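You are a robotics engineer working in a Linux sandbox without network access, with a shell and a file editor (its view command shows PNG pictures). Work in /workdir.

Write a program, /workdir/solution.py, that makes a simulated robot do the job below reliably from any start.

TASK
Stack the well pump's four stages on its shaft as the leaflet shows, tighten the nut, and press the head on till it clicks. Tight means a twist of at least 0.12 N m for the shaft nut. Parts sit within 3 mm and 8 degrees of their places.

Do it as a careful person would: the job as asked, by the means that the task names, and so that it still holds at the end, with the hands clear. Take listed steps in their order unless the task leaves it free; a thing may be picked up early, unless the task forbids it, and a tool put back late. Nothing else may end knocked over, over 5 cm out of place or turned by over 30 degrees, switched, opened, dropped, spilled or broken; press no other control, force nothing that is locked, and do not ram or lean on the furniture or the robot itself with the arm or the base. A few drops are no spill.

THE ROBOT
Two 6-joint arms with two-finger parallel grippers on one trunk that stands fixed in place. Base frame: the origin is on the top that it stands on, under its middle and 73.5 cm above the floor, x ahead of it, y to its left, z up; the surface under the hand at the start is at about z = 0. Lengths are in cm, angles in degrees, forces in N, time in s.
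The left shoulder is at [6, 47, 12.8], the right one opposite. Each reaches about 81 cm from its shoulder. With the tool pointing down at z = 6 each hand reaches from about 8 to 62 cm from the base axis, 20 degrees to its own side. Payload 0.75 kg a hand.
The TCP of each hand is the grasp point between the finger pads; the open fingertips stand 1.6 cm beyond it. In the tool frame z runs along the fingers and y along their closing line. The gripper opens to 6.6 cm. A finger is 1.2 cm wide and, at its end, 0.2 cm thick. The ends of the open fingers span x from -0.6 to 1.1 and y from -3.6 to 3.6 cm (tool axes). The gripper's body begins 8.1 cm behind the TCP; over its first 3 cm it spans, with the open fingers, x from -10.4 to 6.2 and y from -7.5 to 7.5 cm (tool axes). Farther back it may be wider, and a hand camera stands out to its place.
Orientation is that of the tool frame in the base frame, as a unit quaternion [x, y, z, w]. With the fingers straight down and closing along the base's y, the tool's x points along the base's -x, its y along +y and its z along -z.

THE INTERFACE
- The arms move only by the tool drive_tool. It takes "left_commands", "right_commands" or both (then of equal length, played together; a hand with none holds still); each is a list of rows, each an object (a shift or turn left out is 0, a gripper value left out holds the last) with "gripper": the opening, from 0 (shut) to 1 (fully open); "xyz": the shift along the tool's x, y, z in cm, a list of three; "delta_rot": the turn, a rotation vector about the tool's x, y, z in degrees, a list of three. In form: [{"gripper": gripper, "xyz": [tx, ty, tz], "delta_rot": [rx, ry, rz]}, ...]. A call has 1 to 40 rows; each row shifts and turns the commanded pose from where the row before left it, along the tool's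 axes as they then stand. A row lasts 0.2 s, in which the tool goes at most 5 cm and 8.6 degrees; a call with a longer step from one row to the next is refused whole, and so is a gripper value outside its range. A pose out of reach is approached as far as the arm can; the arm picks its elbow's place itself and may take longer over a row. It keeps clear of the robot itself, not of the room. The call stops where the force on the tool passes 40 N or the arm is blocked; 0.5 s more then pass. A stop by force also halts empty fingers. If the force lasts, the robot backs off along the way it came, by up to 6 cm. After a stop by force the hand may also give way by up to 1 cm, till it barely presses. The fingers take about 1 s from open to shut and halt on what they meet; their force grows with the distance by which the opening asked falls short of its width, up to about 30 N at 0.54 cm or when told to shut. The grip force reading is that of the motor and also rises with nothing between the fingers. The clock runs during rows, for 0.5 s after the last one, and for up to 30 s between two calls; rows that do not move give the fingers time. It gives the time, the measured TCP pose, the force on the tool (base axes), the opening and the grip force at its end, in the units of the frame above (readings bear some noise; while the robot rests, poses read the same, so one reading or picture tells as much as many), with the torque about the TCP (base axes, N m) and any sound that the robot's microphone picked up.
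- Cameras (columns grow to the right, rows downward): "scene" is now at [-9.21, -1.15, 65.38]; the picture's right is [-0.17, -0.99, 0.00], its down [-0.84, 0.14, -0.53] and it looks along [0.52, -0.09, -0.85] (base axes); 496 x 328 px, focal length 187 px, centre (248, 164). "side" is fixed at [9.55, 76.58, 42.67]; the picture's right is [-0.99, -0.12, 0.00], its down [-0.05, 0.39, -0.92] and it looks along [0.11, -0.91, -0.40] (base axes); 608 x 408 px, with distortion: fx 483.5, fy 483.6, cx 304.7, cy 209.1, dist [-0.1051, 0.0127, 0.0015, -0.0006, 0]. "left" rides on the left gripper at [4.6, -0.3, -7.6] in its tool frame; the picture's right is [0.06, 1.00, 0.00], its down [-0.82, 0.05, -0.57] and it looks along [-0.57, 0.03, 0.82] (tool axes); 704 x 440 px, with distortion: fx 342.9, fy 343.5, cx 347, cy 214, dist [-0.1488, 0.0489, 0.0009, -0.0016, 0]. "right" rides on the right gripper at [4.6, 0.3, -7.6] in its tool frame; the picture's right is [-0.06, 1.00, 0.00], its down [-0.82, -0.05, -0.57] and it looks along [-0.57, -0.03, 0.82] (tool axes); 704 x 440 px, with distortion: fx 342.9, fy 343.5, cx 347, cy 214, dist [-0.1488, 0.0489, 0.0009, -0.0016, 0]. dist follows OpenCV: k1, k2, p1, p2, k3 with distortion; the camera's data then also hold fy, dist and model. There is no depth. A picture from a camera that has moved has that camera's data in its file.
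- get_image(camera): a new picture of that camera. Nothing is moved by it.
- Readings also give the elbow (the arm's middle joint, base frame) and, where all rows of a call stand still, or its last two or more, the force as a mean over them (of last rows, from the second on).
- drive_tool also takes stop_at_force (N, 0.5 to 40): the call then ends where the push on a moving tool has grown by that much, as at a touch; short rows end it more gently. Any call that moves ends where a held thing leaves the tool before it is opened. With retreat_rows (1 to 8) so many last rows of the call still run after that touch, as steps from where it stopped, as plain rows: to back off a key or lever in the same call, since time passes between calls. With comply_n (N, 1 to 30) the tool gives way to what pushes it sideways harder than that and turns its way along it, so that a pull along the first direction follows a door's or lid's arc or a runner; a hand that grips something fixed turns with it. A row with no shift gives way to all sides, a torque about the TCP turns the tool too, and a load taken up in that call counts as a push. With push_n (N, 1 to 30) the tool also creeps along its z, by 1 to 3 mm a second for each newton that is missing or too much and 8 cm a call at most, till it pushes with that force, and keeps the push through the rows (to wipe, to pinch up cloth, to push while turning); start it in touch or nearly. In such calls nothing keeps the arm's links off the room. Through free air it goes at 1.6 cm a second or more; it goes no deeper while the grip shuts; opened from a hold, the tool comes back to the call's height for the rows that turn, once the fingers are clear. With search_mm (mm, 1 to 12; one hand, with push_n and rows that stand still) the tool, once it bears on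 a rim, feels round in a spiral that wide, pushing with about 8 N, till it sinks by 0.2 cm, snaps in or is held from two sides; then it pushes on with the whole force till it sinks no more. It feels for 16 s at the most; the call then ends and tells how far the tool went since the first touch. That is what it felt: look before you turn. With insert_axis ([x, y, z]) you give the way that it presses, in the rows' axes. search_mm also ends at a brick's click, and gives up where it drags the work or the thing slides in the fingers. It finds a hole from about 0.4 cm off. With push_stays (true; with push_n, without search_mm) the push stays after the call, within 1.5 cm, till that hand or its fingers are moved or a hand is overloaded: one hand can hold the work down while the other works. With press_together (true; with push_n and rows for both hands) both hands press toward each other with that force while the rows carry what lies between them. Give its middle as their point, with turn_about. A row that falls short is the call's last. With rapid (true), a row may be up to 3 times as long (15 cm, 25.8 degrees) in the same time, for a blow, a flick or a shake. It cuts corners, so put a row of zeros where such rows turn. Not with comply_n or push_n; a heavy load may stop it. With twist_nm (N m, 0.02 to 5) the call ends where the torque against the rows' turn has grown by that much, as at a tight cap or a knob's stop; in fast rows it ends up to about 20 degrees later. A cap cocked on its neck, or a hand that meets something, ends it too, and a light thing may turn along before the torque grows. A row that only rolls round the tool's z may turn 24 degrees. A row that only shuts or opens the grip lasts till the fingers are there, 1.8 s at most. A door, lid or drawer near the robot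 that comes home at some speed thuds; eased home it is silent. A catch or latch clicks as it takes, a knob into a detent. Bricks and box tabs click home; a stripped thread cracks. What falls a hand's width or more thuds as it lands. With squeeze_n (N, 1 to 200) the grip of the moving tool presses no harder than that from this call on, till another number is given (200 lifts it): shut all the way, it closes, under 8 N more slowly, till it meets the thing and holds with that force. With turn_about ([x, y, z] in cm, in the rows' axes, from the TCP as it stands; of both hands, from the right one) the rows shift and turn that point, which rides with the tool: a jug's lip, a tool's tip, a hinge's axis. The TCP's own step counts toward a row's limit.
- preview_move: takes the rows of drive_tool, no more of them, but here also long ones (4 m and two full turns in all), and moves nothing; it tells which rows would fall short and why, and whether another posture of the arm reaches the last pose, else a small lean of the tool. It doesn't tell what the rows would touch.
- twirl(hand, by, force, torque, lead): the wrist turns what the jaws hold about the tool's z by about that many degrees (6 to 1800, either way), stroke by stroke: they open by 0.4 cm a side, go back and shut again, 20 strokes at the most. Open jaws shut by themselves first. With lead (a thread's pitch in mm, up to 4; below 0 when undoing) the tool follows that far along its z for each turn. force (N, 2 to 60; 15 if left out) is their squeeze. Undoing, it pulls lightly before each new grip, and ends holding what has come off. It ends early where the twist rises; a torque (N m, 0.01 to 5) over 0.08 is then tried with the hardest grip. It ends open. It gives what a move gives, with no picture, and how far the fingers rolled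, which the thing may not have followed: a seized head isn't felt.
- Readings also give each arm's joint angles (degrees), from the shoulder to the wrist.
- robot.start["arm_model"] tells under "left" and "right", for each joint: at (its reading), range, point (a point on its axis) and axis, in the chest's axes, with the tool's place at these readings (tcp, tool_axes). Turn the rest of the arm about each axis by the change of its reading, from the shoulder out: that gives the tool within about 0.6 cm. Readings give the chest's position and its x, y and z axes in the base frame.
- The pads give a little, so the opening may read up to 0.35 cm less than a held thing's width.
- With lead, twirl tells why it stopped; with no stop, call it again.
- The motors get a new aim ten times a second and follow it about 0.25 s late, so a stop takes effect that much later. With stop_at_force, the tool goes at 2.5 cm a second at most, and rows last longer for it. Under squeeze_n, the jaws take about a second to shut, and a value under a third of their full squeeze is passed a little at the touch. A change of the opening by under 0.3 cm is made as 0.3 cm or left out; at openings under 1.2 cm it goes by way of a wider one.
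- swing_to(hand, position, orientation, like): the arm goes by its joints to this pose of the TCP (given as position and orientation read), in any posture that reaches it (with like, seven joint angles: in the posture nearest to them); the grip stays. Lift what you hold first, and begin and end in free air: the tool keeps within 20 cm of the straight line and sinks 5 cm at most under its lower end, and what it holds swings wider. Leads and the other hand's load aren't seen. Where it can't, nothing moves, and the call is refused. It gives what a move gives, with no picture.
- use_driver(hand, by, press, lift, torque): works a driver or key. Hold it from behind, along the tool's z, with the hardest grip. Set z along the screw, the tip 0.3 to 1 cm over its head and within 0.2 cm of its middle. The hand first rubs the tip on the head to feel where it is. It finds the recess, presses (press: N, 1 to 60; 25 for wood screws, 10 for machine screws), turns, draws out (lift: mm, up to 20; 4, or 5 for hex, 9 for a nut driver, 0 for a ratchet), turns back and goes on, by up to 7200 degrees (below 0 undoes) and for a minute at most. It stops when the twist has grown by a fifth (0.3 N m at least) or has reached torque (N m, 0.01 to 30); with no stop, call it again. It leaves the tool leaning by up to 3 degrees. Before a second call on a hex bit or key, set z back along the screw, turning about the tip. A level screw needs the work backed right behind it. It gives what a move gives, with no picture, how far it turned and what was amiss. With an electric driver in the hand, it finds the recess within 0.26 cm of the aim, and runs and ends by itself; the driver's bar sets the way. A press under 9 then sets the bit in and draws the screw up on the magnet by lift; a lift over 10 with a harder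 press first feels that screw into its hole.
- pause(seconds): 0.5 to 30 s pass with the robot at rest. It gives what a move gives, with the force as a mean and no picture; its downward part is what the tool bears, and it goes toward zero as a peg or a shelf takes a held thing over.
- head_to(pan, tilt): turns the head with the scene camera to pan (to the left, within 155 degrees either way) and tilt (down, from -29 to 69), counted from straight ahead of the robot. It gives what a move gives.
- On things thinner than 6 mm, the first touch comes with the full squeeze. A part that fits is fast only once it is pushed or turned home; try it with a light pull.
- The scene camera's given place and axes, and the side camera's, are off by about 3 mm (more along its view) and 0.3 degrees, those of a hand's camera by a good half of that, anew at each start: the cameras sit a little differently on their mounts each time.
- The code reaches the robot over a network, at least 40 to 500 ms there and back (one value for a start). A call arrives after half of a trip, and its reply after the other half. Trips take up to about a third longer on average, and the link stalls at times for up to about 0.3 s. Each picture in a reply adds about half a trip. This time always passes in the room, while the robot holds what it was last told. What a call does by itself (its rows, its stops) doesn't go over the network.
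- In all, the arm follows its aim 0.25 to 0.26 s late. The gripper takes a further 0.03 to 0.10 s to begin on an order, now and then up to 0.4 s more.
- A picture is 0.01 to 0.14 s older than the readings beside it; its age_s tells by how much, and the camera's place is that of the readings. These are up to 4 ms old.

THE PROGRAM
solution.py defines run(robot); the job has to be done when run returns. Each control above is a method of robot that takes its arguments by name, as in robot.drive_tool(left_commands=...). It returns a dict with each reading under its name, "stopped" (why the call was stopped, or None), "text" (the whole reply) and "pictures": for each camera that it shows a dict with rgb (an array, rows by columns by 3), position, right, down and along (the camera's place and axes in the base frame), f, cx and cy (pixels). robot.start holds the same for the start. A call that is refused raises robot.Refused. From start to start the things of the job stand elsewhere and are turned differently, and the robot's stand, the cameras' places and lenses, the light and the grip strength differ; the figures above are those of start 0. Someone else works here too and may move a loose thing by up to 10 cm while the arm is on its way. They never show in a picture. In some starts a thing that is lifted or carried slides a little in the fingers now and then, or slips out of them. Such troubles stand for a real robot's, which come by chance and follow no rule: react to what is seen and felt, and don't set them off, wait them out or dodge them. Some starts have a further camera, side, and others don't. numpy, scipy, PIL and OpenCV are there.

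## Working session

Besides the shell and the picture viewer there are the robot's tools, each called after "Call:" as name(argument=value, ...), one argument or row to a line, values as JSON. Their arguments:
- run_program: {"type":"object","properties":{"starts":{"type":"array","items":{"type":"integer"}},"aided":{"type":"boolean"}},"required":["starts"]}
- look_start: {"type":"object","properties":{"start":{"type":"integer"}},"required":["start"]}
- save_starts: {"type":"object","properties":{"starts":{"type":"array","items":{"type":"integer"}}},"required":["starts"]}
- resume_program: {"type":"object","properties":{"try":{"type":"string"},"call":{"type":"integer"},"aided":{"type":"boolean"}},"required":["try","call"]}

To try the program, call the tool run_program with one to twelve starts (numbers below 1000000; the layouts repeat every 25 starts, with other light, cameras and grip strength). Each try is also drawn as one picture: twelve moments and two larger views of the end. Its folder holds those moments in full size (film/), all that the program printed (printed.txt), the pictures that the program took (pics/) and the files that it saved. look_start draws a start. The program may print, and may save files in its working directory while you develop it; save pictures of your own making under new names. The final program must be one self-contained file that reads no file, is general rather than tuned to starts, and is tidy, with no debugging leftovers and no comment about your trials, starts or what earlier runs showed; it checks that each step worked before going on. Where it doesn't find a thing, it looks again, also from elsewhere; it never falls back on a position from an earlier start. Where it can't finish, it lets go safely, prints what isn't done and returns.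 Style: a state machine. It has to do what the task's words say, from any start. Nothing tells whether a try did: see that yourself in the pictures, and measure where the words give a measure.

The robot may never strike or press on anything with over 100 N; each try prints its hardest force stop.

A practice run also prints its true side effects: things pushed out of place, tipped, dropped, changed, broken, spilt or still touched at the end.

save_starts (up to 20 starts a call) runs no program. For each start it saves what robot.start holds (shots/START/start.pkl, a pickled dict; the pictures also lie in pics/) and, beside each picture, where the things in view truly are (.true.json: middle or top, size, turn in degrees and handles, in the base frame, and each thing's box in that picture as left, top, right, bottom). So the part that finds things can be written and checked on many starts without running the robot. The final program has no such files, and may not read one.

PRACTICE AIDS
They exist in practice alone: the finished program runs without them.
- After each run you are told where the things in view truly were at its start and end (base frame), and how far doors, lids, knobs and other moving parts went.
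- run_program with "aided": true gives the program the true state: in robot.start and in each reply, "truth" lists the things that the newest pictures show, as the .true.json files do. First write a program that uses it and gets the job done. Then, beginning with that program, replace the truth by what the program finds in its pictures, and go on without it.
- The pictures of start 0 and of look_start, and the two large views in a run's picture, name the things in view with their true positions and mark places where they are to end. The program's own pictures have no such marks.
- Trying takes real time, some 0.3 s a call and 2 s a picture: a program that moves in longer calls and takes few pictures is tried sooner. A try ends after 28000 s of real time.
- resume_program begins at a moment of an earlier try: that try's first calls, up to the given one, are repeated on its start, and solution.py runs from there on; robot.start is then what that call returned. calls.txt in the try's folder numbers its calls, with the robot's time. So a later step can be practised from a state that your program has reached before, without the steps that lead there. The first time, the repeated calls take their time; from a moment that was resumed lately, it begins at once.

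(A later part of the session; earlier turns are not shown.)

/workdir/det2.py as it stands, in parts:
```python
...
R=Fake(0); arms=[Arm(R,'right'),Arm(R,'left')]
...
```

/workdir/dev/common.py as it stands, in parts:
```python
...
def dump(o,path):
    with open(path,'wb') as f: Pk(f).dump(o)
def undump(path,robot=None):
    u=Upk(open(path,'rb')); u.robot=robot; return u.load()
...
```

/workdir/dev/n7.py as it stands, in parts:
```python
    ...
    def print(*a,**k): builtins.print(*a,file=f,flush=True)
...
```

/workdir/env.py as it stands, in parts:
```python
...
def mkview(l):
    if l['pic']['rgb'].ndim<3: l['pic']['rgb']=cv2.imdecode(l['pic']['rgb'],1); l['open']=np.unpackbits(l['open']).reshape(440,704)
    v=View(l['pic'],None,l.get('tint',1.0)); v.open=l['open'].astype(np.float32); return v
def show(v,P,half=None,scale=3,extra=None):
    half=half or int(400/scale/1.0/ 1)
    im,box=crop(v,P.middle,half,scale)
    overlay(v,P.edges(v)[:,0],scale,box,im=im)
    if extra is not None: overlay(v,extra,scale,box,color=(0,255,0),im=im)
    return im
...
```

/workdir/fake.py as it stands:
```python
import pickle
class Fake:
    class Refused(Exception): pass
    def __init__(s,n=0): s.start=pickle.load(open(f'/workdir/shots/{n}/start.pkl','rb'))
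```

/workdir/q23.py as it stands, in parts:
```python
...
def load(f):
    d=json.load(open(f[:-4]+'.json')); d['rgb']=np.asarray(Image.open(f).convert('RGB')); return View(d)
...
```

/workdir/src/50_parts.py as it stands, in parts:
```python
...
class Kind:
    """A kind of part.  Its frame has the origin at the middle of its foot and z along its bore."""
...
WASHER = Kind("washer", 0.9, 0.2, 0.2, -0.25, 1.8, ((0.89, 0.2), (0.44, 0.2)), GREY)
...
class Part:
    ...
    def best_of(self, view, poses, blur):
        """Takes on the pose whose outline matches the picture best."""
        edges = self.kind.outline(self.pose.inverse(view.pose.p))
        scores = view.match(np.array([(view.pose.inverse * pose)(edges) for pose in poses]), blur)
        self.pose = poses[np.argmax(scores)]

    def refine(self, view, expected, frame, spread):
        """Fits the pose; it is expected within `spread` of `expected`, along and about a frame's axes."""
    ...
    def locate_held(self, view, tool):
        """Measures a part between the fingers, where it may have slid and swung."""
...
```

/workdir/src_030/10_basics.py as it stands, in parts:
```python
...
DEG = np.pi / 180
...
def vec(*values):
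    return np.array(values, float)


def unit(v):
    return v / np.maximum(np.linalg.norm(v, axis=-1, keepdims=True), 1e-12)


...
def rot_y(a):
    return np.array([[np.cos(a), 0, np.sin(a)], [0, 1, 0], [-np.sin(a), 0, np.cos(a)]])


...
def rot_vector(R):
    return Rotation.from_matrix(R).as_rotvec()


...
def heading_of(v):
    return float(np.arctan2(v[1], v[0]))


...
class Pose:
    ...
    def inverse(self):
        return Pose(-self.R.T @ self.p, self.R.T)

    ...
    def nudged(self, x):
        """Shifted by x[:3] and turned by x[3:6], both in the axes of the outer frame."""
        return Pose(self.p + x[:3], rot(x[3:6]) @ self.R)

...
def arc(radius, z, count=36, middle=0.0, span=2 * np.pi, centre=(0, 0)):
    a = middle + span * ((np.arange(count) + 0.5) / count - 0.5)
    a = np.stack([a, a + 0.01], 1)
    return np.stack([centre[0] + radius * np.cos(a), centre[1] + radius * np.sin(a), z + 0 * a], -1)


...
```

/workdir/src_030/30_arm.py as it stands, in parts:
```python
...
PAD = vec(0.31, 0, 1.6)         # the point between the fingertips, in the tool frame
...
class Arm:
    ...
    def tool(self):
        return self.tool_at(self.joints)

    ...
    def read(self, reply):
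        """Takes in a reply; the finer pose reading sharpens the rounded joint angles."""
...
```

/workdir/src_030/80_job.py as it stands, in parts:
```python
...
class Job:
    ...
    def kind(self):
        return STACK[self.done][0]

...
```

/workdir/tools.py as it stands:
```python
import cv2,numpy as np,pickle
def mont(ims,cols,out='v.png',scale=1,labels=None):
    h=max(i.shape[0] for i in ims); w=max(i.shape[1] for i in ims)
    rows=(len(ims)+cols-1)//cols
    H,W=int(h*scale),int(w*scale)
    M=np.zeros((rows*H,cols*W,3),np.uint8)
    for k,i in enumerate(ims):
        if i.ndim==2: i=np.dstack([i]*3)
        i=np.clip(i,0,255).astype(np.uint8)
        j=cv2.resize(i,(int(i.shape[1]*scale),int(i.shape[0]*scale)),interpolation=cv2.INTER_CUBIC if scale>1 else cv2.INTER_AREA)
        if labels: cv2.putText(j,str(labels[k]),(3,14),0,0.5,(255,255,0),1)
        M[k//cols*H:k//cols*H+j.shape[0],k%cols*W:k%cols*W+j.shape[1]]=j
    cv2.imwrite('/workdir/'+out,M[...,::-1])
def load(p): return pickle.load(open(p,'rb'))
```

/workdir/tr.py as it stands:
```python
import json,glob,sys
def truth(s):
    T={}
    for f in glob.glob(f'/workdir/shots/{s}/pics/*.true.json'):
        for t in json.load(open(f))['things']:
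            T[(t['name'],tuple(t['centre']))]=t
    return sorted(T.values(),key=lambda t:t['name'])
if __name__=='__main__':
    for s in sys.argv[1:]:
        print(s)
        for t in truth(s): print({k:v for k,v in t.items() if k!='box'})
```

```bash
cd /workdir; cat q25.py; for r in runs/030_start*; do echo $r $(awk '/hang_washer/{f=1} /release 14/{f=0} f' $r/log.txt | grep -c "^    g") $(grep "washer.*axis" $r/log.txt | head -1 | cut -c10-); done
```

```text
import re,glob,numpy as np
for f in sorted(glob.glob('runs/02[349]_*/log.txt')):
    t=open(f).read().split('\n')
    for i,l in enumerate(t):
        if 'hang_washer 14' in l and l.startswith('['):
            g=[]
            for m in t[i+1:]:
                if not m.startswith('    g'): break
                g.append([float(x) for x in re.search(r'\[(.*)\]',m).group(1).split()])
            h=t[i-1]; yaw=float(re.search(r'yaw (\S+)',h).group(1)); g=np.array(g)
            print(f[5:17],re.sub(r'mid \[.*?\]','',h[10:]),'| n',len(g)//2,'end',g[-1],'stall z',g[1::2,2][:-1].round(2).tolist()[:3])
runs/030_start300 8 left mid [35. -9.77 20.68] yaw -60 lean 3.2 sc 0.60 tooltilt 28 axis [0.08 0. 0. ] pad [ 0.23 -0. -0.22]
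runs/030_start303 4 left mid [35.87 -9.88 21.02] yaw -45 lean 0.2 sc 0.60 tooltilt 33 axis [-0.02 -0.03 0. ] pad [ 0.05 -0.02 -0.27]
runs/030_start306 2 left mid [35.04 5.4 20.76] yaw -45 lean 1.9 sc 0.74 tooltilt 9 axis [-0.06 -0. 0. ] pad [ 0.17 -0.05 -0.19]
runs/030_start307 2 left mid [34.75 -9.69 20.72] yaw -45 lean 0.8 sc 0.66 tooltilt 32 axis [-0.01 -0.05 0. ] pad [ 0.21 -0.06 -0.2 ]
runs/030_start308 2 left mid [35.65 0.07 20.86] yaw -45 lean 2.0 sc 0.67 tooltilt 18 axis [ 0.01 -0.03 0. ] pad [ 0.16 -0.04 -0.21]
runs/030_start310 2 left mid [34.21 0.37 20.67] yaw -45 lean 6.1 sc 0.69 tooltilt 22 axis [ 0.05 -0.01 0. ] pad [ 0.2 -0.05 -0.11]
runs/030_start314 10 left mid [ 35.34 -14.33 20.92] yaw -75 lean 4.7 sc 0.46 tooltilt 39 axis [ 0.05 -0.01 0. ] pad [ 0.33 0.08 -0.32]
runs/030_start316 2 left mid [34.97 -4.74 20.48] yaw -74 lean 1.1 sc 0.62 tooltilt 27 axis [ 0. -0.1 0. ] pad [ 0.22 0.05 -0.21]
runs/030_start318 2 left mid [35.05 -0.18 20.74] yaw -44 lean 4.6 sc 0.66 tooltilt 21 axis [ 0.11 -0.01 0. ] pad [ 0.19 -0.04 -0.27]
runs/030_start320 2 left mid [35.96 -9.92 20.79] yaw -44 lean 3.0 sc 0.63 tooltilt 34 axis [ 0.01 -0.04 0. ] pad [ 0.1 -0.02 -0.15]
runs/030_start323 2 left mid [34.72 -9.46 20.96] yaw 105 lean 3.3 sc 0.53 tooltilt 35 axis [0.12 0.04 0. ] pad [-0.17 -0.05 -0.11]
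runs/030_start324 2 left mid [ 34.9 -10.57 20.71] yaw -45 lean 1.3 sc 0.60 tooltilt 32 axis [-0. -0.05 0. ] pad [ 0.06 -0.02 -0.32]
```

```bash
cd /workdir && cat > q31.py <<'E'
exec(open('/workdir/env.py').read())
from PIL import Image
ims=[]
for r in ('030_start314','030_start300','030_start303','030_start323','029_start222','030_start306'):
    L=undump('runs/%s/log.pkl'%r)
    l=[l for l in L if l['state']=='line_up' and l['done']==14][0]
    v=mkview(l); P=Part(WASHER,l['tool']*l['held']); a=P.pose; P.locate_held(v,l['tool'])
    d=l['tool'].inverse*P.pose; e=l['held']
    print('RES',r,'%.2f'%P.score,'in tool',d.p.round(2),'was',e.p.round(2),'swing',(rot_vector(d.R@e.R.T)/DEG).round(1),'view %.0f'%(np.arccos(unit(P.pose.inverse(v.pose.p))[2])/DEG))
    ims.append(np.asarray(show(v,P,45,5))[:450,:450])
Image.fromarray(np.concatenate([np.concatenate(ims[:3],1),np.concatenate(ims[3:],1)],0)).save('v.png')
E
python3 q31.py 2>&1 | grep -v follow | tail; sed -i 's/02\[349\]/0[23][0349]/' q25.py; python3 q25.py | cut -c1-220
```

```text
RES 030_start314 0.46 in tool [0.37 0.01 1.14] was [0.28 0.   1.17] swing [-0.2 -5.   0.2] view 64
RES 030_start300 0.60 in tool [0.41 0.01 1.3 ] was [0.39 0.   1.32] swing [ 0.5 -3.5 -0.3] view 54
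RES 030_start303 0.60 in tool [0.21 0.   1.34] was [0.38 0.   1.28] swing [-0.   0.4  0. ] view 58
RES 030_start323 0.53 in tool [ 0.39 -0.    1.41] was [0.4  0.   1.38] swing [-0.   3.2  0. ] view 61
RES 029_start222 0.52 in tool [ 0.57 -0.    1.31] was [0.28 0.   1.31] swing [-0.4 10.7  0.4] view 79
RES 030_start306 0.74 in tool [0.46 0.   1.38] was [0.44 0.   1.45] swing [-0.3 -1.6  0.1] view 35
024_start101 left  yaw -60 lean 0.8 sc 0.59 tooltilt 37 axis [0. 0. 0.] pad [ 0.12 -0.   -0.21] | n 5 end [-0.11  0.1  17.47] stall z [18.26, 18.16, 17.97]
024_start103 left  yaw -45 lean 2.0 sc 0.66 tooltilt 33 axis [ 0.   -0.05  0.  ] pad [ 0.16 -0.06 -0.21] | n 5 end [ 0.03 -0.19 18.17] stall z [18.33, 18.28, 18.26]
024_start103 left  yaw -45 lean 16.5 sc 0.38 tooltilt 49 axis [0. 0. 0.] pad [ 0.21 -0.07 -0.07] | n 1 end [-6.000e-02  1.000e-02  1.747e+01] stall z []
024_start107 left  yaw -45 lean 1.2 sc 0.60 tooltilt 33 axis [ 0.01 -0.01  0.  ] pad [-0.05  0.02 -0.27] | n 1 end [1.000e-02 6.000e-02 1.754e+01] stall z []
024_start109 left  yaw -60 lean 0.3 sc 0.59 tooltilt 32 axis [-0.09  0.06  0.  ] pad [ 0.28 -0.   -0.19] | n 1 end [ 0.02  0.03 17.36] stall z []
024_start110 left  yaw -30 lean 4.1 sc 0.58 tooltilt 20 axis [0.01 0.01 0.  ] pad [-0.02  0.01 -0.18] | n 1 end [-1.000e-02  5.000e-02  1.737e+01] stall z []
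024_start111 left  yaw -29 lean 0.5 sc 0.63 tooltilt 16 axis [0.07 0.01 0.  ] pad [ 0.04 -0.01 -0.21] | n 3 end [ 0.04  0.02 17.37] stall z [18.15, 18.33]
024_start114 right  yaw -0 lean 3.6 sc 0.51 tooltilt 40 axis [-0.   -0.01  0.  ] pad [0.4  0.36 0.07] | n 1 end [ 0.04  0.07 17.38] stall z []
024_start116 left  yaw -29 lean 4.1 sc 0.66 tooltilt 18 axis [ 0.03 -0.08  0.  ] pad [ 0.15 -0.09 -0.25] | n 3 end [ 0.06  0.02 17.43] stall z [18.26, 18.23]
024_start120 left  yaw -45 lean 1.2 sc 0.58 tooltilt 33 axis [0. 0. 0.] pad [ 0.2  -0.05 -0.2 ] | n 1 end [ 0.02  0.05 17.52] stall z []
024_start122 right  yaw -0 lean 1.0 sc 0.65 tooltilt 36 axis [ 0.01 -0.04  0.  ] pad [0.17 0.18 0.05] | n 1 end [ 1.000e-02 -2.000e-02  1.731e+01] stall z []
024_start123 left  yaw -59 lean 1.5 sc 0.58 tooltilt 30 axis [ 0.06 -0.04  0.  ] pad [ 0.13 -0.   -0.19] | n 1 end [-0.08  0.06 17.53] stall z []
029_start202 left  yaw -44 lean 0.8 sc 0.59 tooltilt 32 axis [-0.05  0.02  0.  ] pad [ 0.08 -0.02 -0.27] | n 1 end [-1.000e-02  7.000e-02  1.751e+01] stall z []
029_start204 left  yaw -45 lean 3.0 sc 0.65 tooltilt 19 axis [0. 0. 0.] pad [ 0.14 -0.04 -0.16] | n 1 end [-0.06  0.06 17.38] stall z []
029_start205 left  yaw -44 lean 1.7 sc 0.63 tooltilt 33 axis [ 0.05 -0.04  0.  ] pad [ 0.09  0.   -0.35] | n 5 end [-0.03 -0.09 18.42] stall z [18.44, 18.45, 18.45]
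029_start205 left  yaw -44 lean 1.0 sc 0.59 tooltilt 33 axis [ 0.01 -0.05  0.  ] pad [ 0.09  0.01 -0.35] | n 4 end [-0.11  0.16 17.63] stall z [18.45, 18.44, 18.45]
029_start212 left  yaw -45 lean 2.3 sc 0.72 tooltilt 17 axis [0. 0. 0.] pad [-0.06  0.01 -0.38] | n 1 end [-1.000e-02  4.000e-02  1.752e+01] stall z []
029_start213 left  yaw -44 lean 3.7 sc 0.57 tooltilt 12 axis [-0.01 -0.02  0.  ] pad [ 0.23 -0.05 -0.37] | n 4 end [-0.11  0.08 17.4 ] stall z [18.38, 18.38, 18.4]
029_start215 left  yaw -45 lean 3.4 sc 0.62 tooltilt 19 axis [0. 0. 0.] pad [ 0.2  -0.06 -0.15] | n 1 end [ 0.07  0.09 17.62] stall z []
029_start217 left  yaw -46 lean 0.8 sc 0.63 tooltilt 32 axis [ 0.09 -0.04  0.  ] pad [ 0.05 -0.03 -0.29] | n 1 end [-0.08  0.15 17.54] stall z []
029_start219 left  yaw -44 lean 2.7 sc 0.71 tooltilt 13 axis [-0.06 -0.02  0.  ] pad [ 0.12 -0.03 -0.22] | n 1 end [-0.03  0.05 17.34] stall z []
029_start221 left  yaw -59 lean 1.1 sc 0.61 tooltilt 33 axis [ 0.06 -0.01  0.  ] pad [ 0.2  -0.   -0.16] | n 3 end [-0.09  0.08 17.56] stall z [18.24, 18.22]
029_start222 left  yaw 105 lean 10.4 sc 0.52 tooltilt 55 axis [0. 0. 0.] pad [-0.37 -0.1   0.05] | n 5 end [-0.08  0.11 17.54] stall z [18.16, 18.16, 18.12]
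030_start300 left  yaw -60 lean 3.2 sc 0.60 tooltilt 28 axis [0.08 0.   0.  ] pad [ 0.23 -0.   -0.22] | n 4 end [-0.06  0.12 17.51] stall z [18.27, 18.22, 18.25]
030_start303 left  yaw -45 lean 0.2 sc 0.60 tooltilt 33 axis [-0.02 -0.03  0.  ] pad [ 0.05 -0.02 -0.27] | n 2 end [-0.03  0.07 17.65] stall z [18.37]
030_start306 left  yaw -45 lean 1.9 sc 0.74 tooltilt 9 axis [-0.06 -0.    0.  ] pad [ 0.17 -0.05 -0.19] | n 1 end [ 0.03  0.02 17.18] stall z []
030_start307 left  yaw -45 lean 0.8 sc 0.66 tooltilt 32 axis [-0.01 -0.05  0.  ] pad [ 0.21 -0.06 -0.2 ] | n 1 end [-0.02  0.05 17.41] stall z []
030_start308 left  yaw -45 lean 2.0 sc 0.67 tooltilt 18 axis [ 0.01 -0.03  0.  ] pad [ 0.16 -0.04 -0.21] | n 1 end [-0.11  0.03 17.31] stall z []
030_start310 left  yaw -45 lean 6.1 sc 0.69 tooltilt 22 axis [ 0.05 -0.01  0.  ] pad [ 0.2  -0.05 -0.11] | n 1 end [-1.100e-01 -1.000e-02  1.732e+01] stall z []
030_start314 left  yaw -75 lean 4.7 sc 0.46 tooltilt 39 axis [ 0.05 -0.01  0.  ] pad [ 0.33  0.08 -0.32] | n 5 end [ 0.05 -0.1  18.27] stall z [18.27, 18.26, 18.26]
030_start316 left  yaw -74 lean 1.1 sc 0.62 tooltilt 27 axis [ 0.  -0.1  0. ] pad [ 0.22  0.05 -0.21] | n 1 end [ 0.04  0.03 17.52] stall z []
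030_start318 left  yaw -44 lean 4.6 sc 0.66 tooltilt 21 axis [ 0.11 -0.01  0.  ] pad [ 0.19 -0.04 -0.27] | n 1 end [-0.04  0.09 17.4 ] stall z []
030_start320 left  yaw -44 lean 3.0 sc 0.63 tooltilt 34 axis [ 0.01 -0.04  0.  ] pad [ 0.1  -0.02 -0.15] | n 1 end [-0.04  0.07 17.54] stall z []
030_start323 left  yaw 105 lean 3.3 sc 0.53 tooltilt 35 axis [0.12 0.04 0.  ] pad [-0.17 -0.05 -0.11] | n 1 end [-0.    0.05 17.61] stall z []
030_start324 left  yaw -45 lean 1.3 sc 0.60 tooltilt 32 axis [-0.   -0.05  0.  ] pad [ 0.06 -0.02 -0.32] | n 1 end [-0.08  0.14 17.51] stall z []
```

View /workdir/v.png

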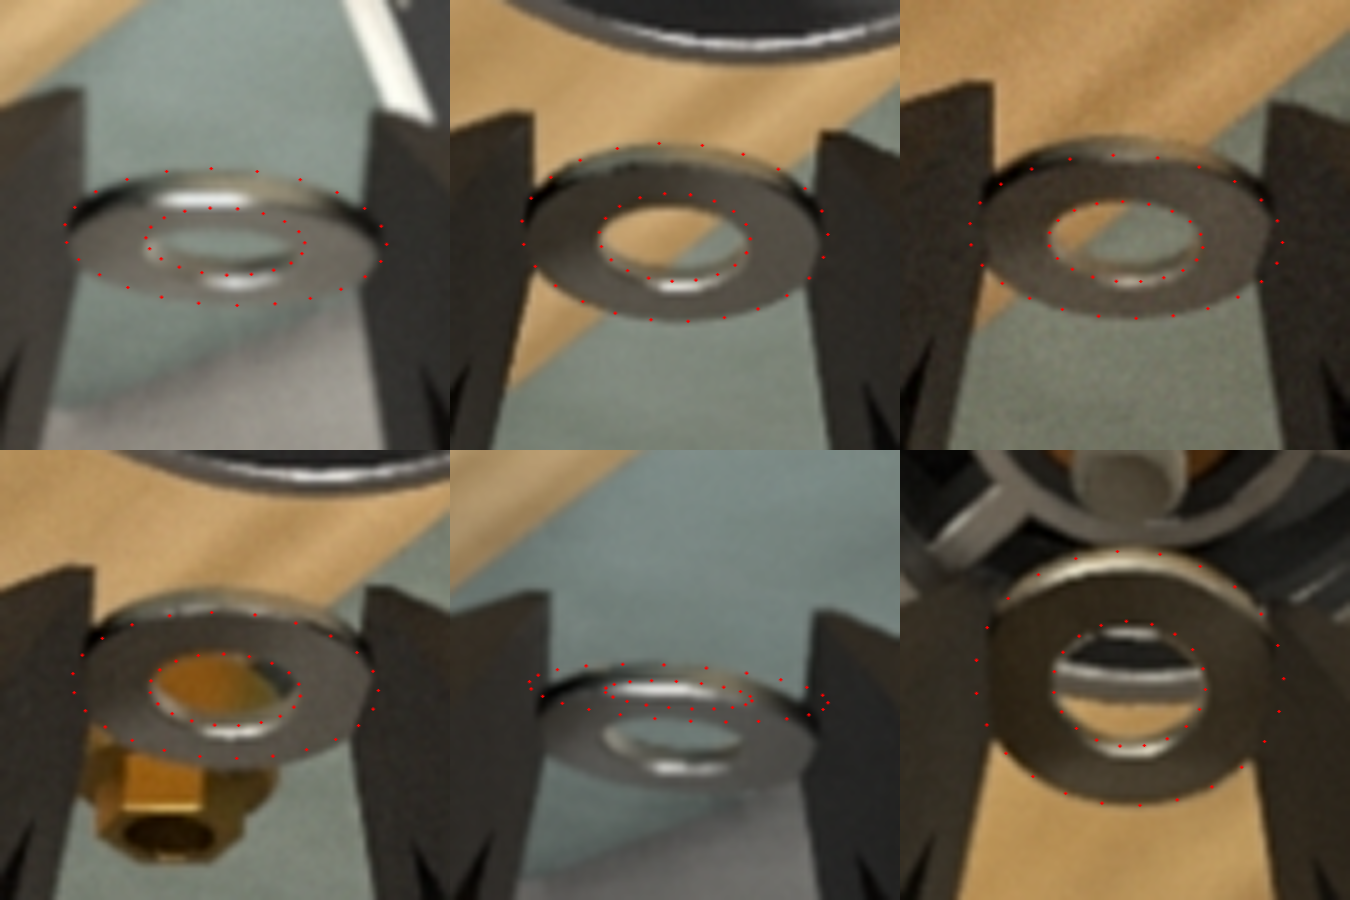

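```bash
cd /workdir && python3 - <<'E'
import json,glob
for t in json.load(open(glob.glob('shots/0/pics/*scene.true.json')[0])) if isinstance(json.load(open(glob.glob('shots/0/pics/*scene.true.json')[0])),list) else json.load(open(glob.glob('shots/0/pics/*scene.true.json')[0])).get('things'):
    if 'washer' in t['name'] or 'bush' in t['name'] or 'nut' in t['name']: print(t)
E
cat dbg.py; cat > q32.py <<'E'
exec(open('/workdir/env.py').read())
import pickle,re
out=[]
for r in sorted(glob.glob('runs/0[23][0349]_start*/log.pkl')):
    if int(r[5:8])<23: continue
    L=undump(r)
    out+=[(r[5:17],l) for l in L if l['state'] in('line_up','inspect','check') and l['done']==14]
dump(out,'washer.pkl'); print('RES',len(out))
E
python3 q32.py 2>&1 | tail -3
```

```text
{'name': 'bronze bush', 'centre': [15.8, 21.6, 0.8], 'size': [1.8, 1.8, 1.6], 'yaw': -61.0, 'tilt': 0, 'foot_top_z': [0.0, 1.6]}
{'name': 'shaft washer', 'centre': [32.2, 21.5, 2.1], 'size': [1.8, 1.8, 0.2], 'yaw': -90.0, 'tilt': 0, 'foot_top_z': [2.0, 2.2]}
{'name': 'shaft nut', 'centre': [24.9, -24.2, 2.0], 'size': [1.5, 1.7, 1.6], 'yaw': -24.0, 'tilt': 0, 'foot_top_z': [1.2, 2.8]}
import cv2,numpy as np
def overlay(view,pts,scale=3,box=None,color=(255,0,0),im=None,pad=25):
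    uv=view.project(pts) if pts.shape[-1]==3 else pts
    uv=uv.reshape(-1,2)
    H,W=view.rgb.shape[:2]
    if box is None:
        lo=np.clip(uv.min(0)-pad,0,[W-10,H-10]).astype(int); hi=np.clip(uv.max(0)+pad,10,[W,H]).astype(int); box=(*lo,*hi)
    if im is None: im=cv2.resize(view.rgb[box[1]:box[3],box[0]:box[2]],None,fx=scale,fy=scale,interpolation=cv2.INTER_CUBIC)
    for p in (uv-box[:2]+.5)*scale-.5:
        if np.all(np.abs(p)<1e4): cv2.circle(im,(int(p[0]*16),int(p[1]*16)),16,color,-1,cv2.LINE_AA,4)
    return im
def crop(view,p,half,scale):
    c=view.project(np.array([p]))[0].round().astype(int)
    big=cv2.copyMakeBorder(view.rgb,400,400,400,400,0)
    c=np.clip(c,-400+half,[view.rgb.shape[1]+400-half,view.rgb.shape[0]+400-half])
    box=(c[0]-half,c[1]-half,c[0]+half,c[1]+half)
    return cv2.resize(big[box[1]+400:box[3]+400,box[0]+400:box[2]+400],None,fx=scale,fy=scale,interpolation=cv2.INTER_CUBIC),box
RES 126
```

```bash
cd /workdir && cat > q33.py <<'E'
exec(open('/workdir/env.py').read())
from PIL import Image
W=undump('washer.pkl')
_o=Kind.outline
D=dict(r=0.89,ri=0.44,h=0.2)
def wout(eye,r,ri,h):
    e=[arc(r,h,28),arc(ri,h,20)]; off=np.hypot(*eye[:2])
    if off>r+0.3*eye[2]:
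        e.append(arc(r,0,14,heading_of(eye),2*np.arccos(r/off)*0.9))
        e.append(arc(ri,0,8,heading_of(-eye),1.8*np.arccos(min(h*off/eye[2]/2/ri,0.9))))
    return np.concatenate(e)
def outline(s,eye): return wout(eye,**D) if s is WASHER else _o(s,eye)
Kind.outline=outline
ims=[]; dims=[]
for r,l in W:
    if l['state']!='line_up': continue
    v=mkview(l); P=Part(WASHER,l['tool']*l['held']); P.locate_held(v,l['tool'])
    d=l['tool'].inverse*P.pose; e=l['held']; eye=P.pose.inverse(v.pose.p)
    fit=v.fit(lambda x:(v.pose.inverse*P.pose.nudged(np.r_[x[:5],0]))(wout(eye,.89+x[5],.44+x[6],.2+x[7])),np.zeros(8),(.05,.05,.05,.05,.05,.05,.05,.05),(3,2,2,1.5))
    dims.append(fit.x[5:])
    print('RES',r,'%.2f'%P.score,'d',(d.p-e.p).round(2),'swing',(rot_vector(d.R@e.R.T)/DEG).round(1)[1],'view %.0f'%(np.arccos(unit(eye)[2])/DEG),fit.x[5:].round(3),'%.2f'%fit.support,l['opening'])
    ims.append(np.asarray(show(v,P,40,3))[:240,:240])
print('RES',np.median(dims,0))
ims+=[ims[0]*0]*(-len(ims)%6)
Image.fromarray(np.concatenate([np.concatenate(ims[i:i+6],1) for i in range(0,len(ims),6)],0)).save('v.png')
E
python3 q33.py 2>&1 | grep -v follow | tail -45
```

```text
/workdir/q33.py:10: RuntimeWarning: invalid value encountered in arccos
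  e.append(arc(ri,0,8,heading_of(-eye),1.8*np.arccos(min(h*off/eye[2]/2/ri,0.9))))
RES 023_start0/l 0.55 d [0.47 0.   0.07] swing 32.4 view 89 [-0.     0.003 -0.034] 0.71 1.7
RES 023_start10/ 0.57 d [-0.18 -0.01  0.04] swing 1.0 view 45 [-0.024  0.027 -0.026] 0.77 1.57
RES 023_start14/ 0.45 d [-0.05  0.02  0.04] swing 0.7 view 65 [-0.024  0.047 -0.011] 0.85 1.67
RES 023_start4/l 0.51 d [ 0.07 -0.    0.01] swing 0.9 view 42 [-0.016  0.033 -0.022] 0.72 1.66
RES 023_start6/l 0.60 d [-0.08  0.01  0.1 ] swing 3.1 view 39 [-0.002  0.029 -0.007] 0.74 1.57
RES 023_start7/l 0.47 d [-0.27 -0.03  0.11] swing 4.2 view 64 [-0.     0.018 -0.031] 0.76 1.55
RES 024_start101 0.51 d [-0.06  0.03  0.07] swing 1.6 view 63 [-0.043  0.015 -0.027] 0.73 1.69
RES 024_start103 0.53 d [-0.11  0.02  0.11] swing 2.8 view 61 [-0.013  0.003 -0.05 ] 0.77 1.66
RES 024_start103 0.51 d [-0.04 -0.01  0.03] swing 22.3 view 82 [-0.007  0.001 -0.029] 0.55 1.66
RES 024_start107 0.57 d [ 0.41 -0.    0.04] swing 31.8 view 88 [-0.001 -0.001 -0.011] 0.73 1.55
RES 024_start109 0.49 d [-0.03  0.03  0.07] swing 1.9 view 59 [-0.053  0.016 -0.022] 0.78 1.68
RES 024_start110 0.57 d [-0.13  0.01  0.06] swing 4.1 view 46 [-0.019  0.017 -0.018] 0.69 1.56
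RES 024_start111 0.56 d [-0.17  0.01  0.05] swing 1.6 view 43 [-0.02   0.027 -0.015] 0.69 1.59
RES 024_start114 0.49 d [-0.21 -0.02  0.03] swing 1.5 view 62 [-0.035  0.036 -0.012] 0.89 1.69
RES 024_start116 0.58 d [-0.02  0.01 -0.03] swing -2.8 view 45 [-0.025  0.028 -0.011] 0.77 1.63
RES 024_start120 0.54 d [-0.14  0.05  0.1 ] swing -0.5 view 59 [-0.037  0.032 -0.01 ] 0.78 1.63
RES 024_start122 0.53 d [-0.24 -0.01 -0.03] swing -3.9 view 58 [-0.051  0.021 -0.02 ] 0.81 1.69
RES 024_start123 0.53 d [ 0.   -0.01  0.03] swing 3.1 view 60 [-0.025 -0.001 -0.045] 0.60 1.69
RES 029_start202 0.50 d [-0.13  0.02  0.07] swing -1.8 view 58 [-0.032  0.002 -0.044] 0.78 1.62
RES 029_start204 0.53 d [-0.06  0.01  0.09] swing 2.5 view 44 [-0.021  0.031 -0.019] 0.74 1.62
RES 029_start205 0.54 d [-0.1  -0.    0.02] swing -0.8 view 58 [-0.055  0.001 -0.035] 0.82 1.57
RES 029_start205 0.56 d [-0.05  0.02  0.03] swing 2.2 view 62 [-0.05   0.016 -0.022] 0.86 1.57
RES 029_start212 0.60 d [-0.12 -0.    0.01] swing 1.5 view 45 [-0.019  0.018 -0.038] 0.80 1.56
RES 029_start213 0.54 d [-0.05  0.05  0.1 ] swing -3.1 view 38 [-0.024  0.039 -0.018] 0.65 1.55
RES 029_start215 0.58 d [-0.05  0.01  0.06] swing 3.1 view 44 [-0.008  0.041 -0.014] 0.72 1.62
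RES 029_start217 0.56 d [-0.21  0.01  0.09] swing -0.9 view 57 [-0.044  0.008 -0.033] 0.75 1.56
RES 029_start219 0.64 d [-0.05  0.    0.06] swing 2.3 view 38 [-0.004  0.019 -0.015] 0.70 1.66
RES 029_start221 0.48 d [-0.1   0.02  0.11] swing 2.5 view 59 [-0.038  0.004 -0.038] 0.69 1.68
RES 029_start222 0.56 d [0.28 0.   0.  ] swing 21.1 view 89 [-0.003  0.     0.014] 0.78 1.58
RES 030_start300 0.51 d [-0.06  0.01  0.03] swing 0.0 view 58 [-0.012 -0.004 -0.068] 0.78 1.68
RES 030_start303 0.51 d [-0.21  0.02  0.07] swing 1.9 view 60 [-0.037  0.013 -0.031] 0.73 1.58
RES 030_start306 0.63 d [-0.07  0.01 -0.02] swing 1.6 view 38 [-0.008  0.021 -0.016] 0.75 1.58
RES 030_start307 0.55 d [-0.09  0.01  0.08] swing 0.4 view 57 [-0.034  0.012 -0.024] 0.81 1.66
RES 030_start308 0.58 d [-0.05  0.    0.06] swing 2.0 view 44 [-0.012  0.021 -0.019] 0.73 1.62
RES 030_start310 0.64 d [-0.05  0.01  0.09] swing 0.1 view 41 [-0.008  0.026 -0.021] 0.73 1.58
RES 030_start314 0.53 d [ 0.02 -0.01  0.02] swing 4.1 view 74 [-0.017  0.012  0.019] 0.59 1.6
RES 030_start316 0.55 d [ 0.01  0.   -0.02] swing -1.4 view 52 [-0.013  0.005 -0.003] 0.54 1.66
RES 030_start318 0.59 d [-0.04  0.    0.1 ] swing 4.4 view 47 [-0.017  0.021 -0.044] 0.70 1.59
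RES 030_start320 0.50 d [-0.17 -0.02  0.  ] swing -0.4 view 58 [-0.009 -0.016 -0.075] 0.90 1.56
RES 030_start323 0.53 d [-0.09  0.01  0.1 ] swing 0.6 view 59 [-0.036  0.009 -0.026] 0.76 1.58
RES 030_start324 0.50 d [-0.03  0.    0.08] swing 2.4 view 60 [-0.028  0.015 -0.034] 0.83 1.62
RES [-0.01956521  0.01599559 -0.02236593]
```

View /workdir/v.png

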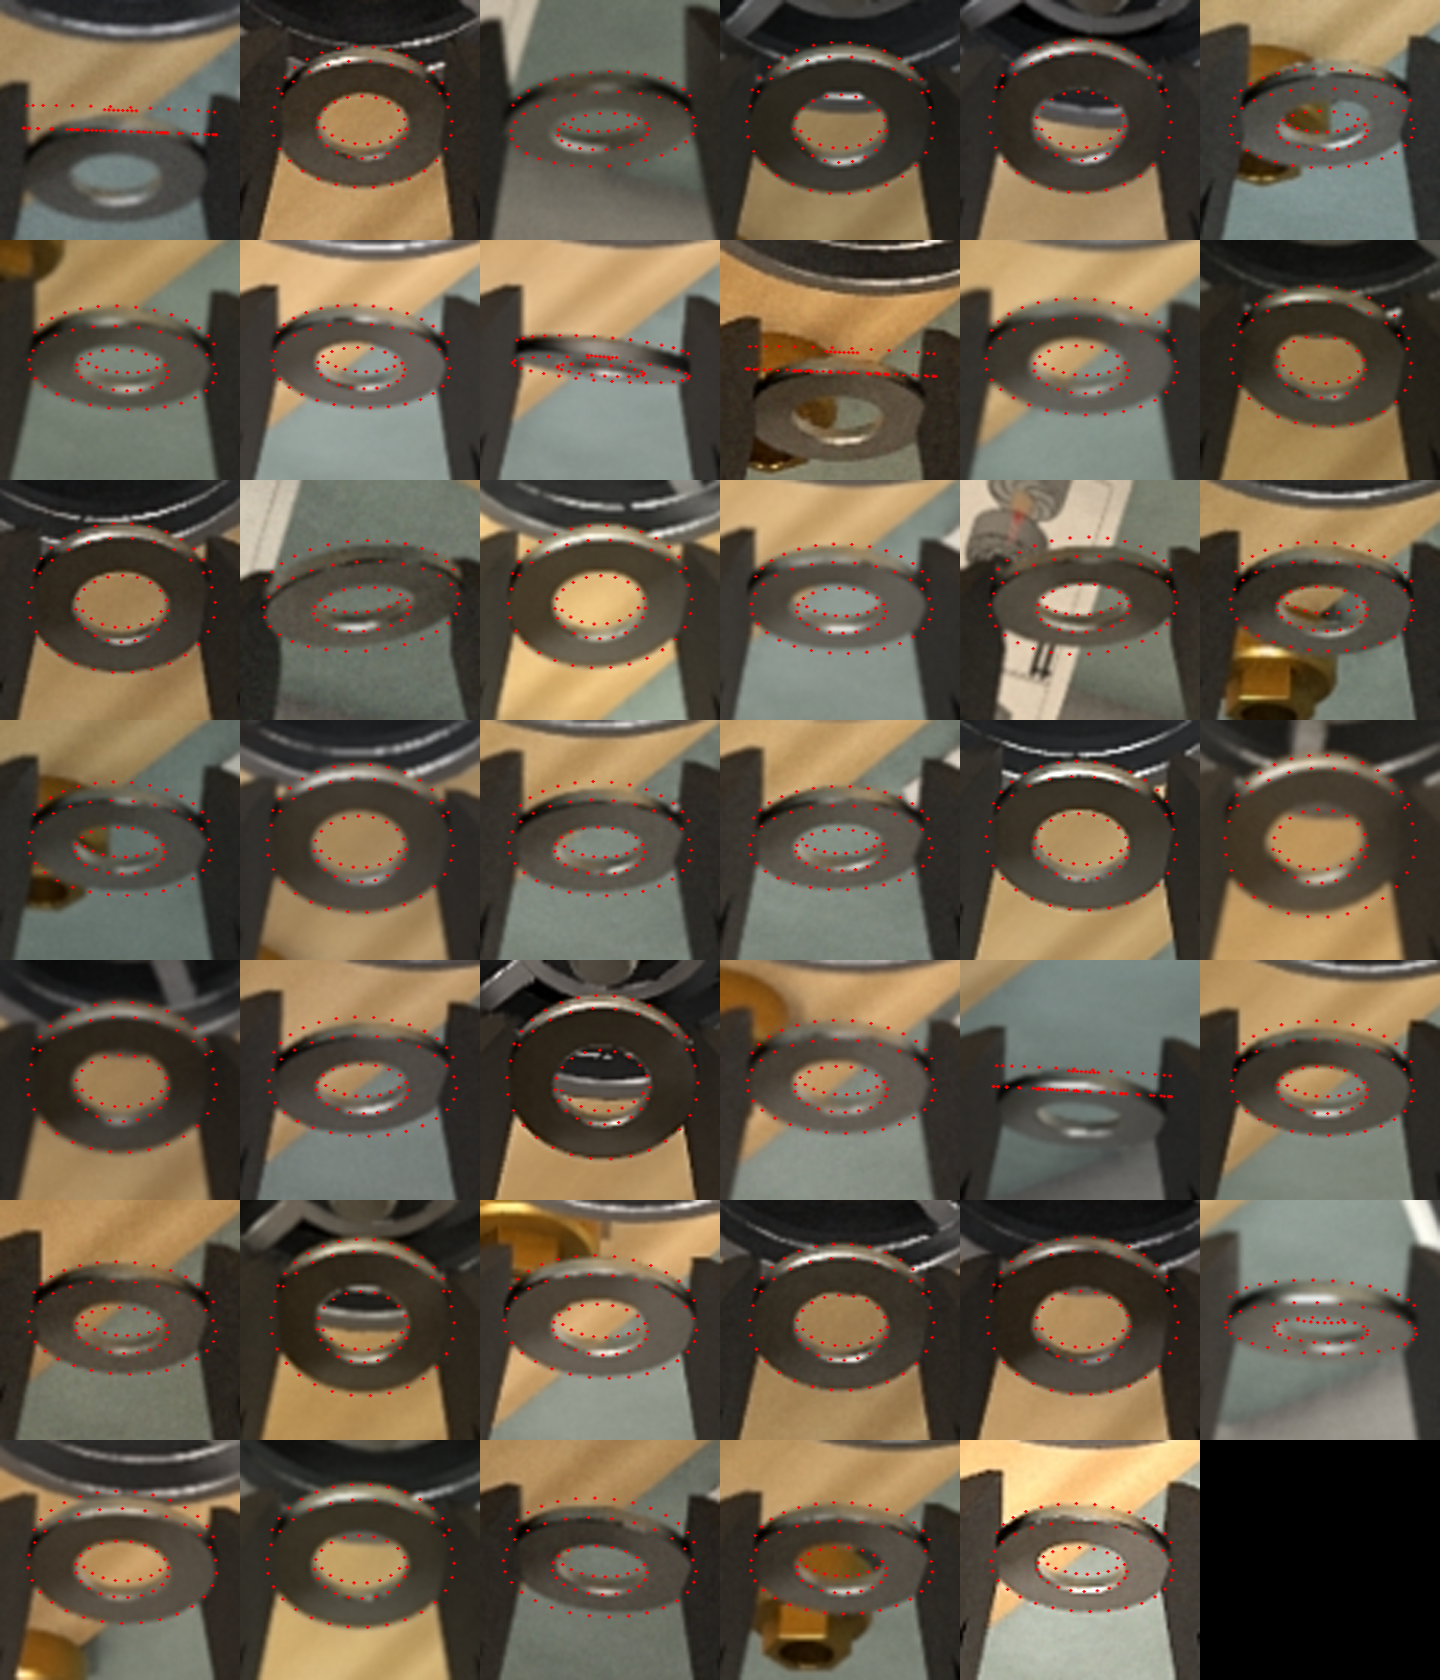

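```bash
cd /workdir && cat > q33.py <<'E'
exec(open('/workdir/env.py').read())
from PIL import Image
W=undump('washer.pkl')
_o=Kind.outline
D=dict(r=0.86,ri=0.46,h=0.16)
def wout(eye,r,ri,h):
    e=[arc(r,.2,28),arc(ri,.2,20)]; off=np.hypot(*eye[:2])
    if off>r+0.3*eye[2]:
        e.append(arc(r,.2-h,14,heading_of(eye),2.6))
        e.append(arc(ri,.2-h,8,heading_of(-eye),2.0))
    return np.concatenate(e)
def outline(s,eye): return wout(eye,**D) if s is WASHER else _o(s,eye)
Kind.outline=outline
def locate_held(self, view, tool):
        last, across = self.pose, tool.R[:, 1]
        frame = Pose(tool(PAD), np.c_[unit(np.cross(across, last.axis)), across, unit(last.axis - across * (across @ last.axis))])
        moves = [Pose(vec(x, 0, z), rot_y(a * DEG)) for x in np.linspace(-0.6, 0.6, 25) for z in np.linspace(-0.4, 0.4, 5) for a in (-5, 0, 5)]
        spread = 0.2, 0.05, 0.12, 1.5 * DEG, 4 * DEG, (10 if self.kind.hexagon else 0.1) * DEG
        self.best_of(view, [frame * move * frame.inverse * last for move in moves], 1.0)
        self.refine(view, last, frame, spread)
for it in range(3):
  ims=[]; dims=[]; out=[]
  for r,l in W:
    if l['state']!='line_up': continue
    v=mkview(l); P=Part(WASHER,l['tool']*l['held']); locate_held(P,v,l['tool'])
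    d=l['tool'].inverse*P.pose; e=l['held']; eye=P.pose.inverse(v.pose.p)
    fit=v.fit(lambda x:(v.pose.inverse*P.pose.nudged(np.r_[x[:5],0]))(wout(eye,D['r']+x[5],D['ri']+x[6],D['h']+x[7])),np.zeros(8),(.03,.03,.03,.05,.05,.05,.05,.05),(3,2,2,1.5))
    dims.append(fit.x[5:]); ray=unit(l['tool'].R.T@(P.middle-v.pose.p))
    out.append([P.score,*(d.p-e.p),(d.p-e.p)@ray,(rot_vector(d.R@e.R.T)/DEG)[1],np.arccos(unit(eye)[2])/DEG,fit.support])
    ims.append(np.asarray(show(v,P,40,3))[:240,:240])
  print('RES',D,np.median(dims,0).round(3),np.median(out,0).round(2),np.std(out,0).round(2))
  for k,x in zip(D,np.median(dims,0)): D[k]=round(D[k]+x,3)
print(np.round(out,2))
ims+=[ims[0]*0]*(-len(ims)%7)
Image.fromarray(np.concatenate([np.concatenate(ims[i:i+7],1) for i in range(0,len(ims),7)],0)).save('v.png')
E
python3 q33.py 2>&1 | grep -v follow | tail -45
```

```text
RES {'r': 0.86, 'ri': 0.46, 'h': 0.16} [-0.009 -0.007  0.012] [ 0.66 -0.04  0.    0.01  0.03  0.4  57.46  0.75] [0.08 0.07 0.01 0.04 0.06 1.87 9.99 0.08]
RES {'r': np.float64(0.851), 'ri': np.float64(0.453), 'h': np.float64(0.172)} [-0.003 -0.002  0.002] [ 0.68 -0.05  0.    0.01  0.05 -0.25 57.17  0.76] [ 0.08  0.08  0.01  0.05  0.07  1.85 10.06  0.08]
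RES {'r': np.float64(0.848), 'ri': np.float64(0.451), 'h': np.float64(0.174)} [-0.004 -0.001  0.001] [ 0.69 -0.05 -0.    0.01  0.04 -0.5  57.06  0.76] [ 0.08  0.08  0.01  0.06  0.07  1.87 10.1   0.08]
[[ 0.66 -0.08 -0.    0.07  0.09 -0.58 58.74  0.72]
 [ 0.72 -0.15 -0.   -0.03  0.04 -1.3  42.78  0.74]
 [ 0.61  0.02 -0.01 -0.05 -0.06 -0.87 63.77  0.88]
 [ 0.7   0.08 -0.01 -0.03 -0.07 -0.73 41.    0.74]
 [ 0.71  0.01  0.01 -0.08 -0.07  0.51 36.85  0.78]
 [ 0.54 -0.19 -0.01  0.04  0.13  0.55 59.69  0.82]
 [ 0.64 -0.05  0.    0.08  0.09 -0.13 61.27  0.71]
 [ 0.67 -0.07  0.    0.05  0.08  0.35 58.74  0.76]
 [ 0.31  0.11  0.    0.07  0.02  6.71 65.43  0.42]
 [ 0.66 -0.13  0.    0.03  0.09 -0.03 59.44  0.78]
 [ 0.67 -0.03  0.01  0.09  0.09 -0.99 56.28  0.76]
 [ 0.65 -0.1   0.01 -0.01  0.03  1.48 43.27  0.71]
 [ 0.71 -0.12 -0.01 -0.05  0.01 -1.08 40.81  0.69]
 [ 0.71 -0.14 -0.01 -0.09 -0.02  3.11 63.68  0.89]
 [ 0.73 -0.02 -0.   -0.04 -0.03 -5.67 42.61  0.77]
 [ 0.64 -0.05  0.   -0.02  0.    0.06 59.38  0.78]
 [ 0.7  -0.23 -0.01 -0.02  0.09 -0.85 60.81  0.85]
 [ 0.7  -0.05 -0.    0.07  0.08 -0.68 56.56  0.82]
 [ 0.65 -0.11  0.    0.06  0.1  -0.99 58.77  0.79]
 [ 0.72 -0.01  0.   -0.02 -0.01 -0.33 40.94  0.77]
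 [ 0.74 -0.14 -0.01  0.09  0.15  0.42 59.19  0.8 ]
 [ 0.73 -0.05  0.01  0.06  0.07 -0.15 59.39  0.87]
 [ 0.76 -0.12  0.    0.    0.06 -1.81 41.74  0.8 ]
 [ 0.61  0.03 -0.01 -0.03 -0.04 -3.83 37.65  0.67]
 [ 0.69 -0.01 -0.01 -0.03 -0.02  0.1  40.98  0.7 ]
 [ 0.7  -0.2  -0.    0.08  0.16 -0.57 57.55  0.75]
 [ 0.69  0.02 -0.   -0.09 -0.1  -0.5  35.12  0.77]
 [ 0.62 -0.07 -0.01  0.08  0.11  0.17 57.06  0.7 ]
 [ 0.52 -0.02  0.01  0.01  0.02  3.01 72.41  0.69]
 [ 0.72 -0.08  0.    0.04  0.08 -0.51 57.33  0.77]
 [ 0.68 -0.2   0.    0.08  0.16 -0.35 57.49  0.75]
 [ 0.7  -0.01  0.   -0.1  -0.09  0.23 36.59  0.75]
 [ 0.67 -0.04  0.    0.02  0.04 -0.85 55.8   0.82]
 [ 0.73 -0.02 -0.   -0.    0.01 -0.73 41.25  0.72]
 [ 0.73 -0.01 -0.   -0.02 -0.01 -2.77 38.27  0.73]
 [ 0.5  -0.01  0.01 -0.01 -0.01 -0.65 69.06  0.61]
 [ 0.7  -0.02  0.01 -0.    0.01 -2.27 51.39  0.75]
 [ 0.7  -0.01 -0.01  0.04  0.04  1.53 43.81  0.75]
 [ 0.65 -0.2  -0.    0.08  0.17  1.32 60.16  0.92]
 [ 0.67 -0.06 -0.    0.04  0.06 -1.39 56.63  0.78]
 [ 0.71 -0.01 -0.    0.06  0.06 -0.47 57.23  0.83]]
```

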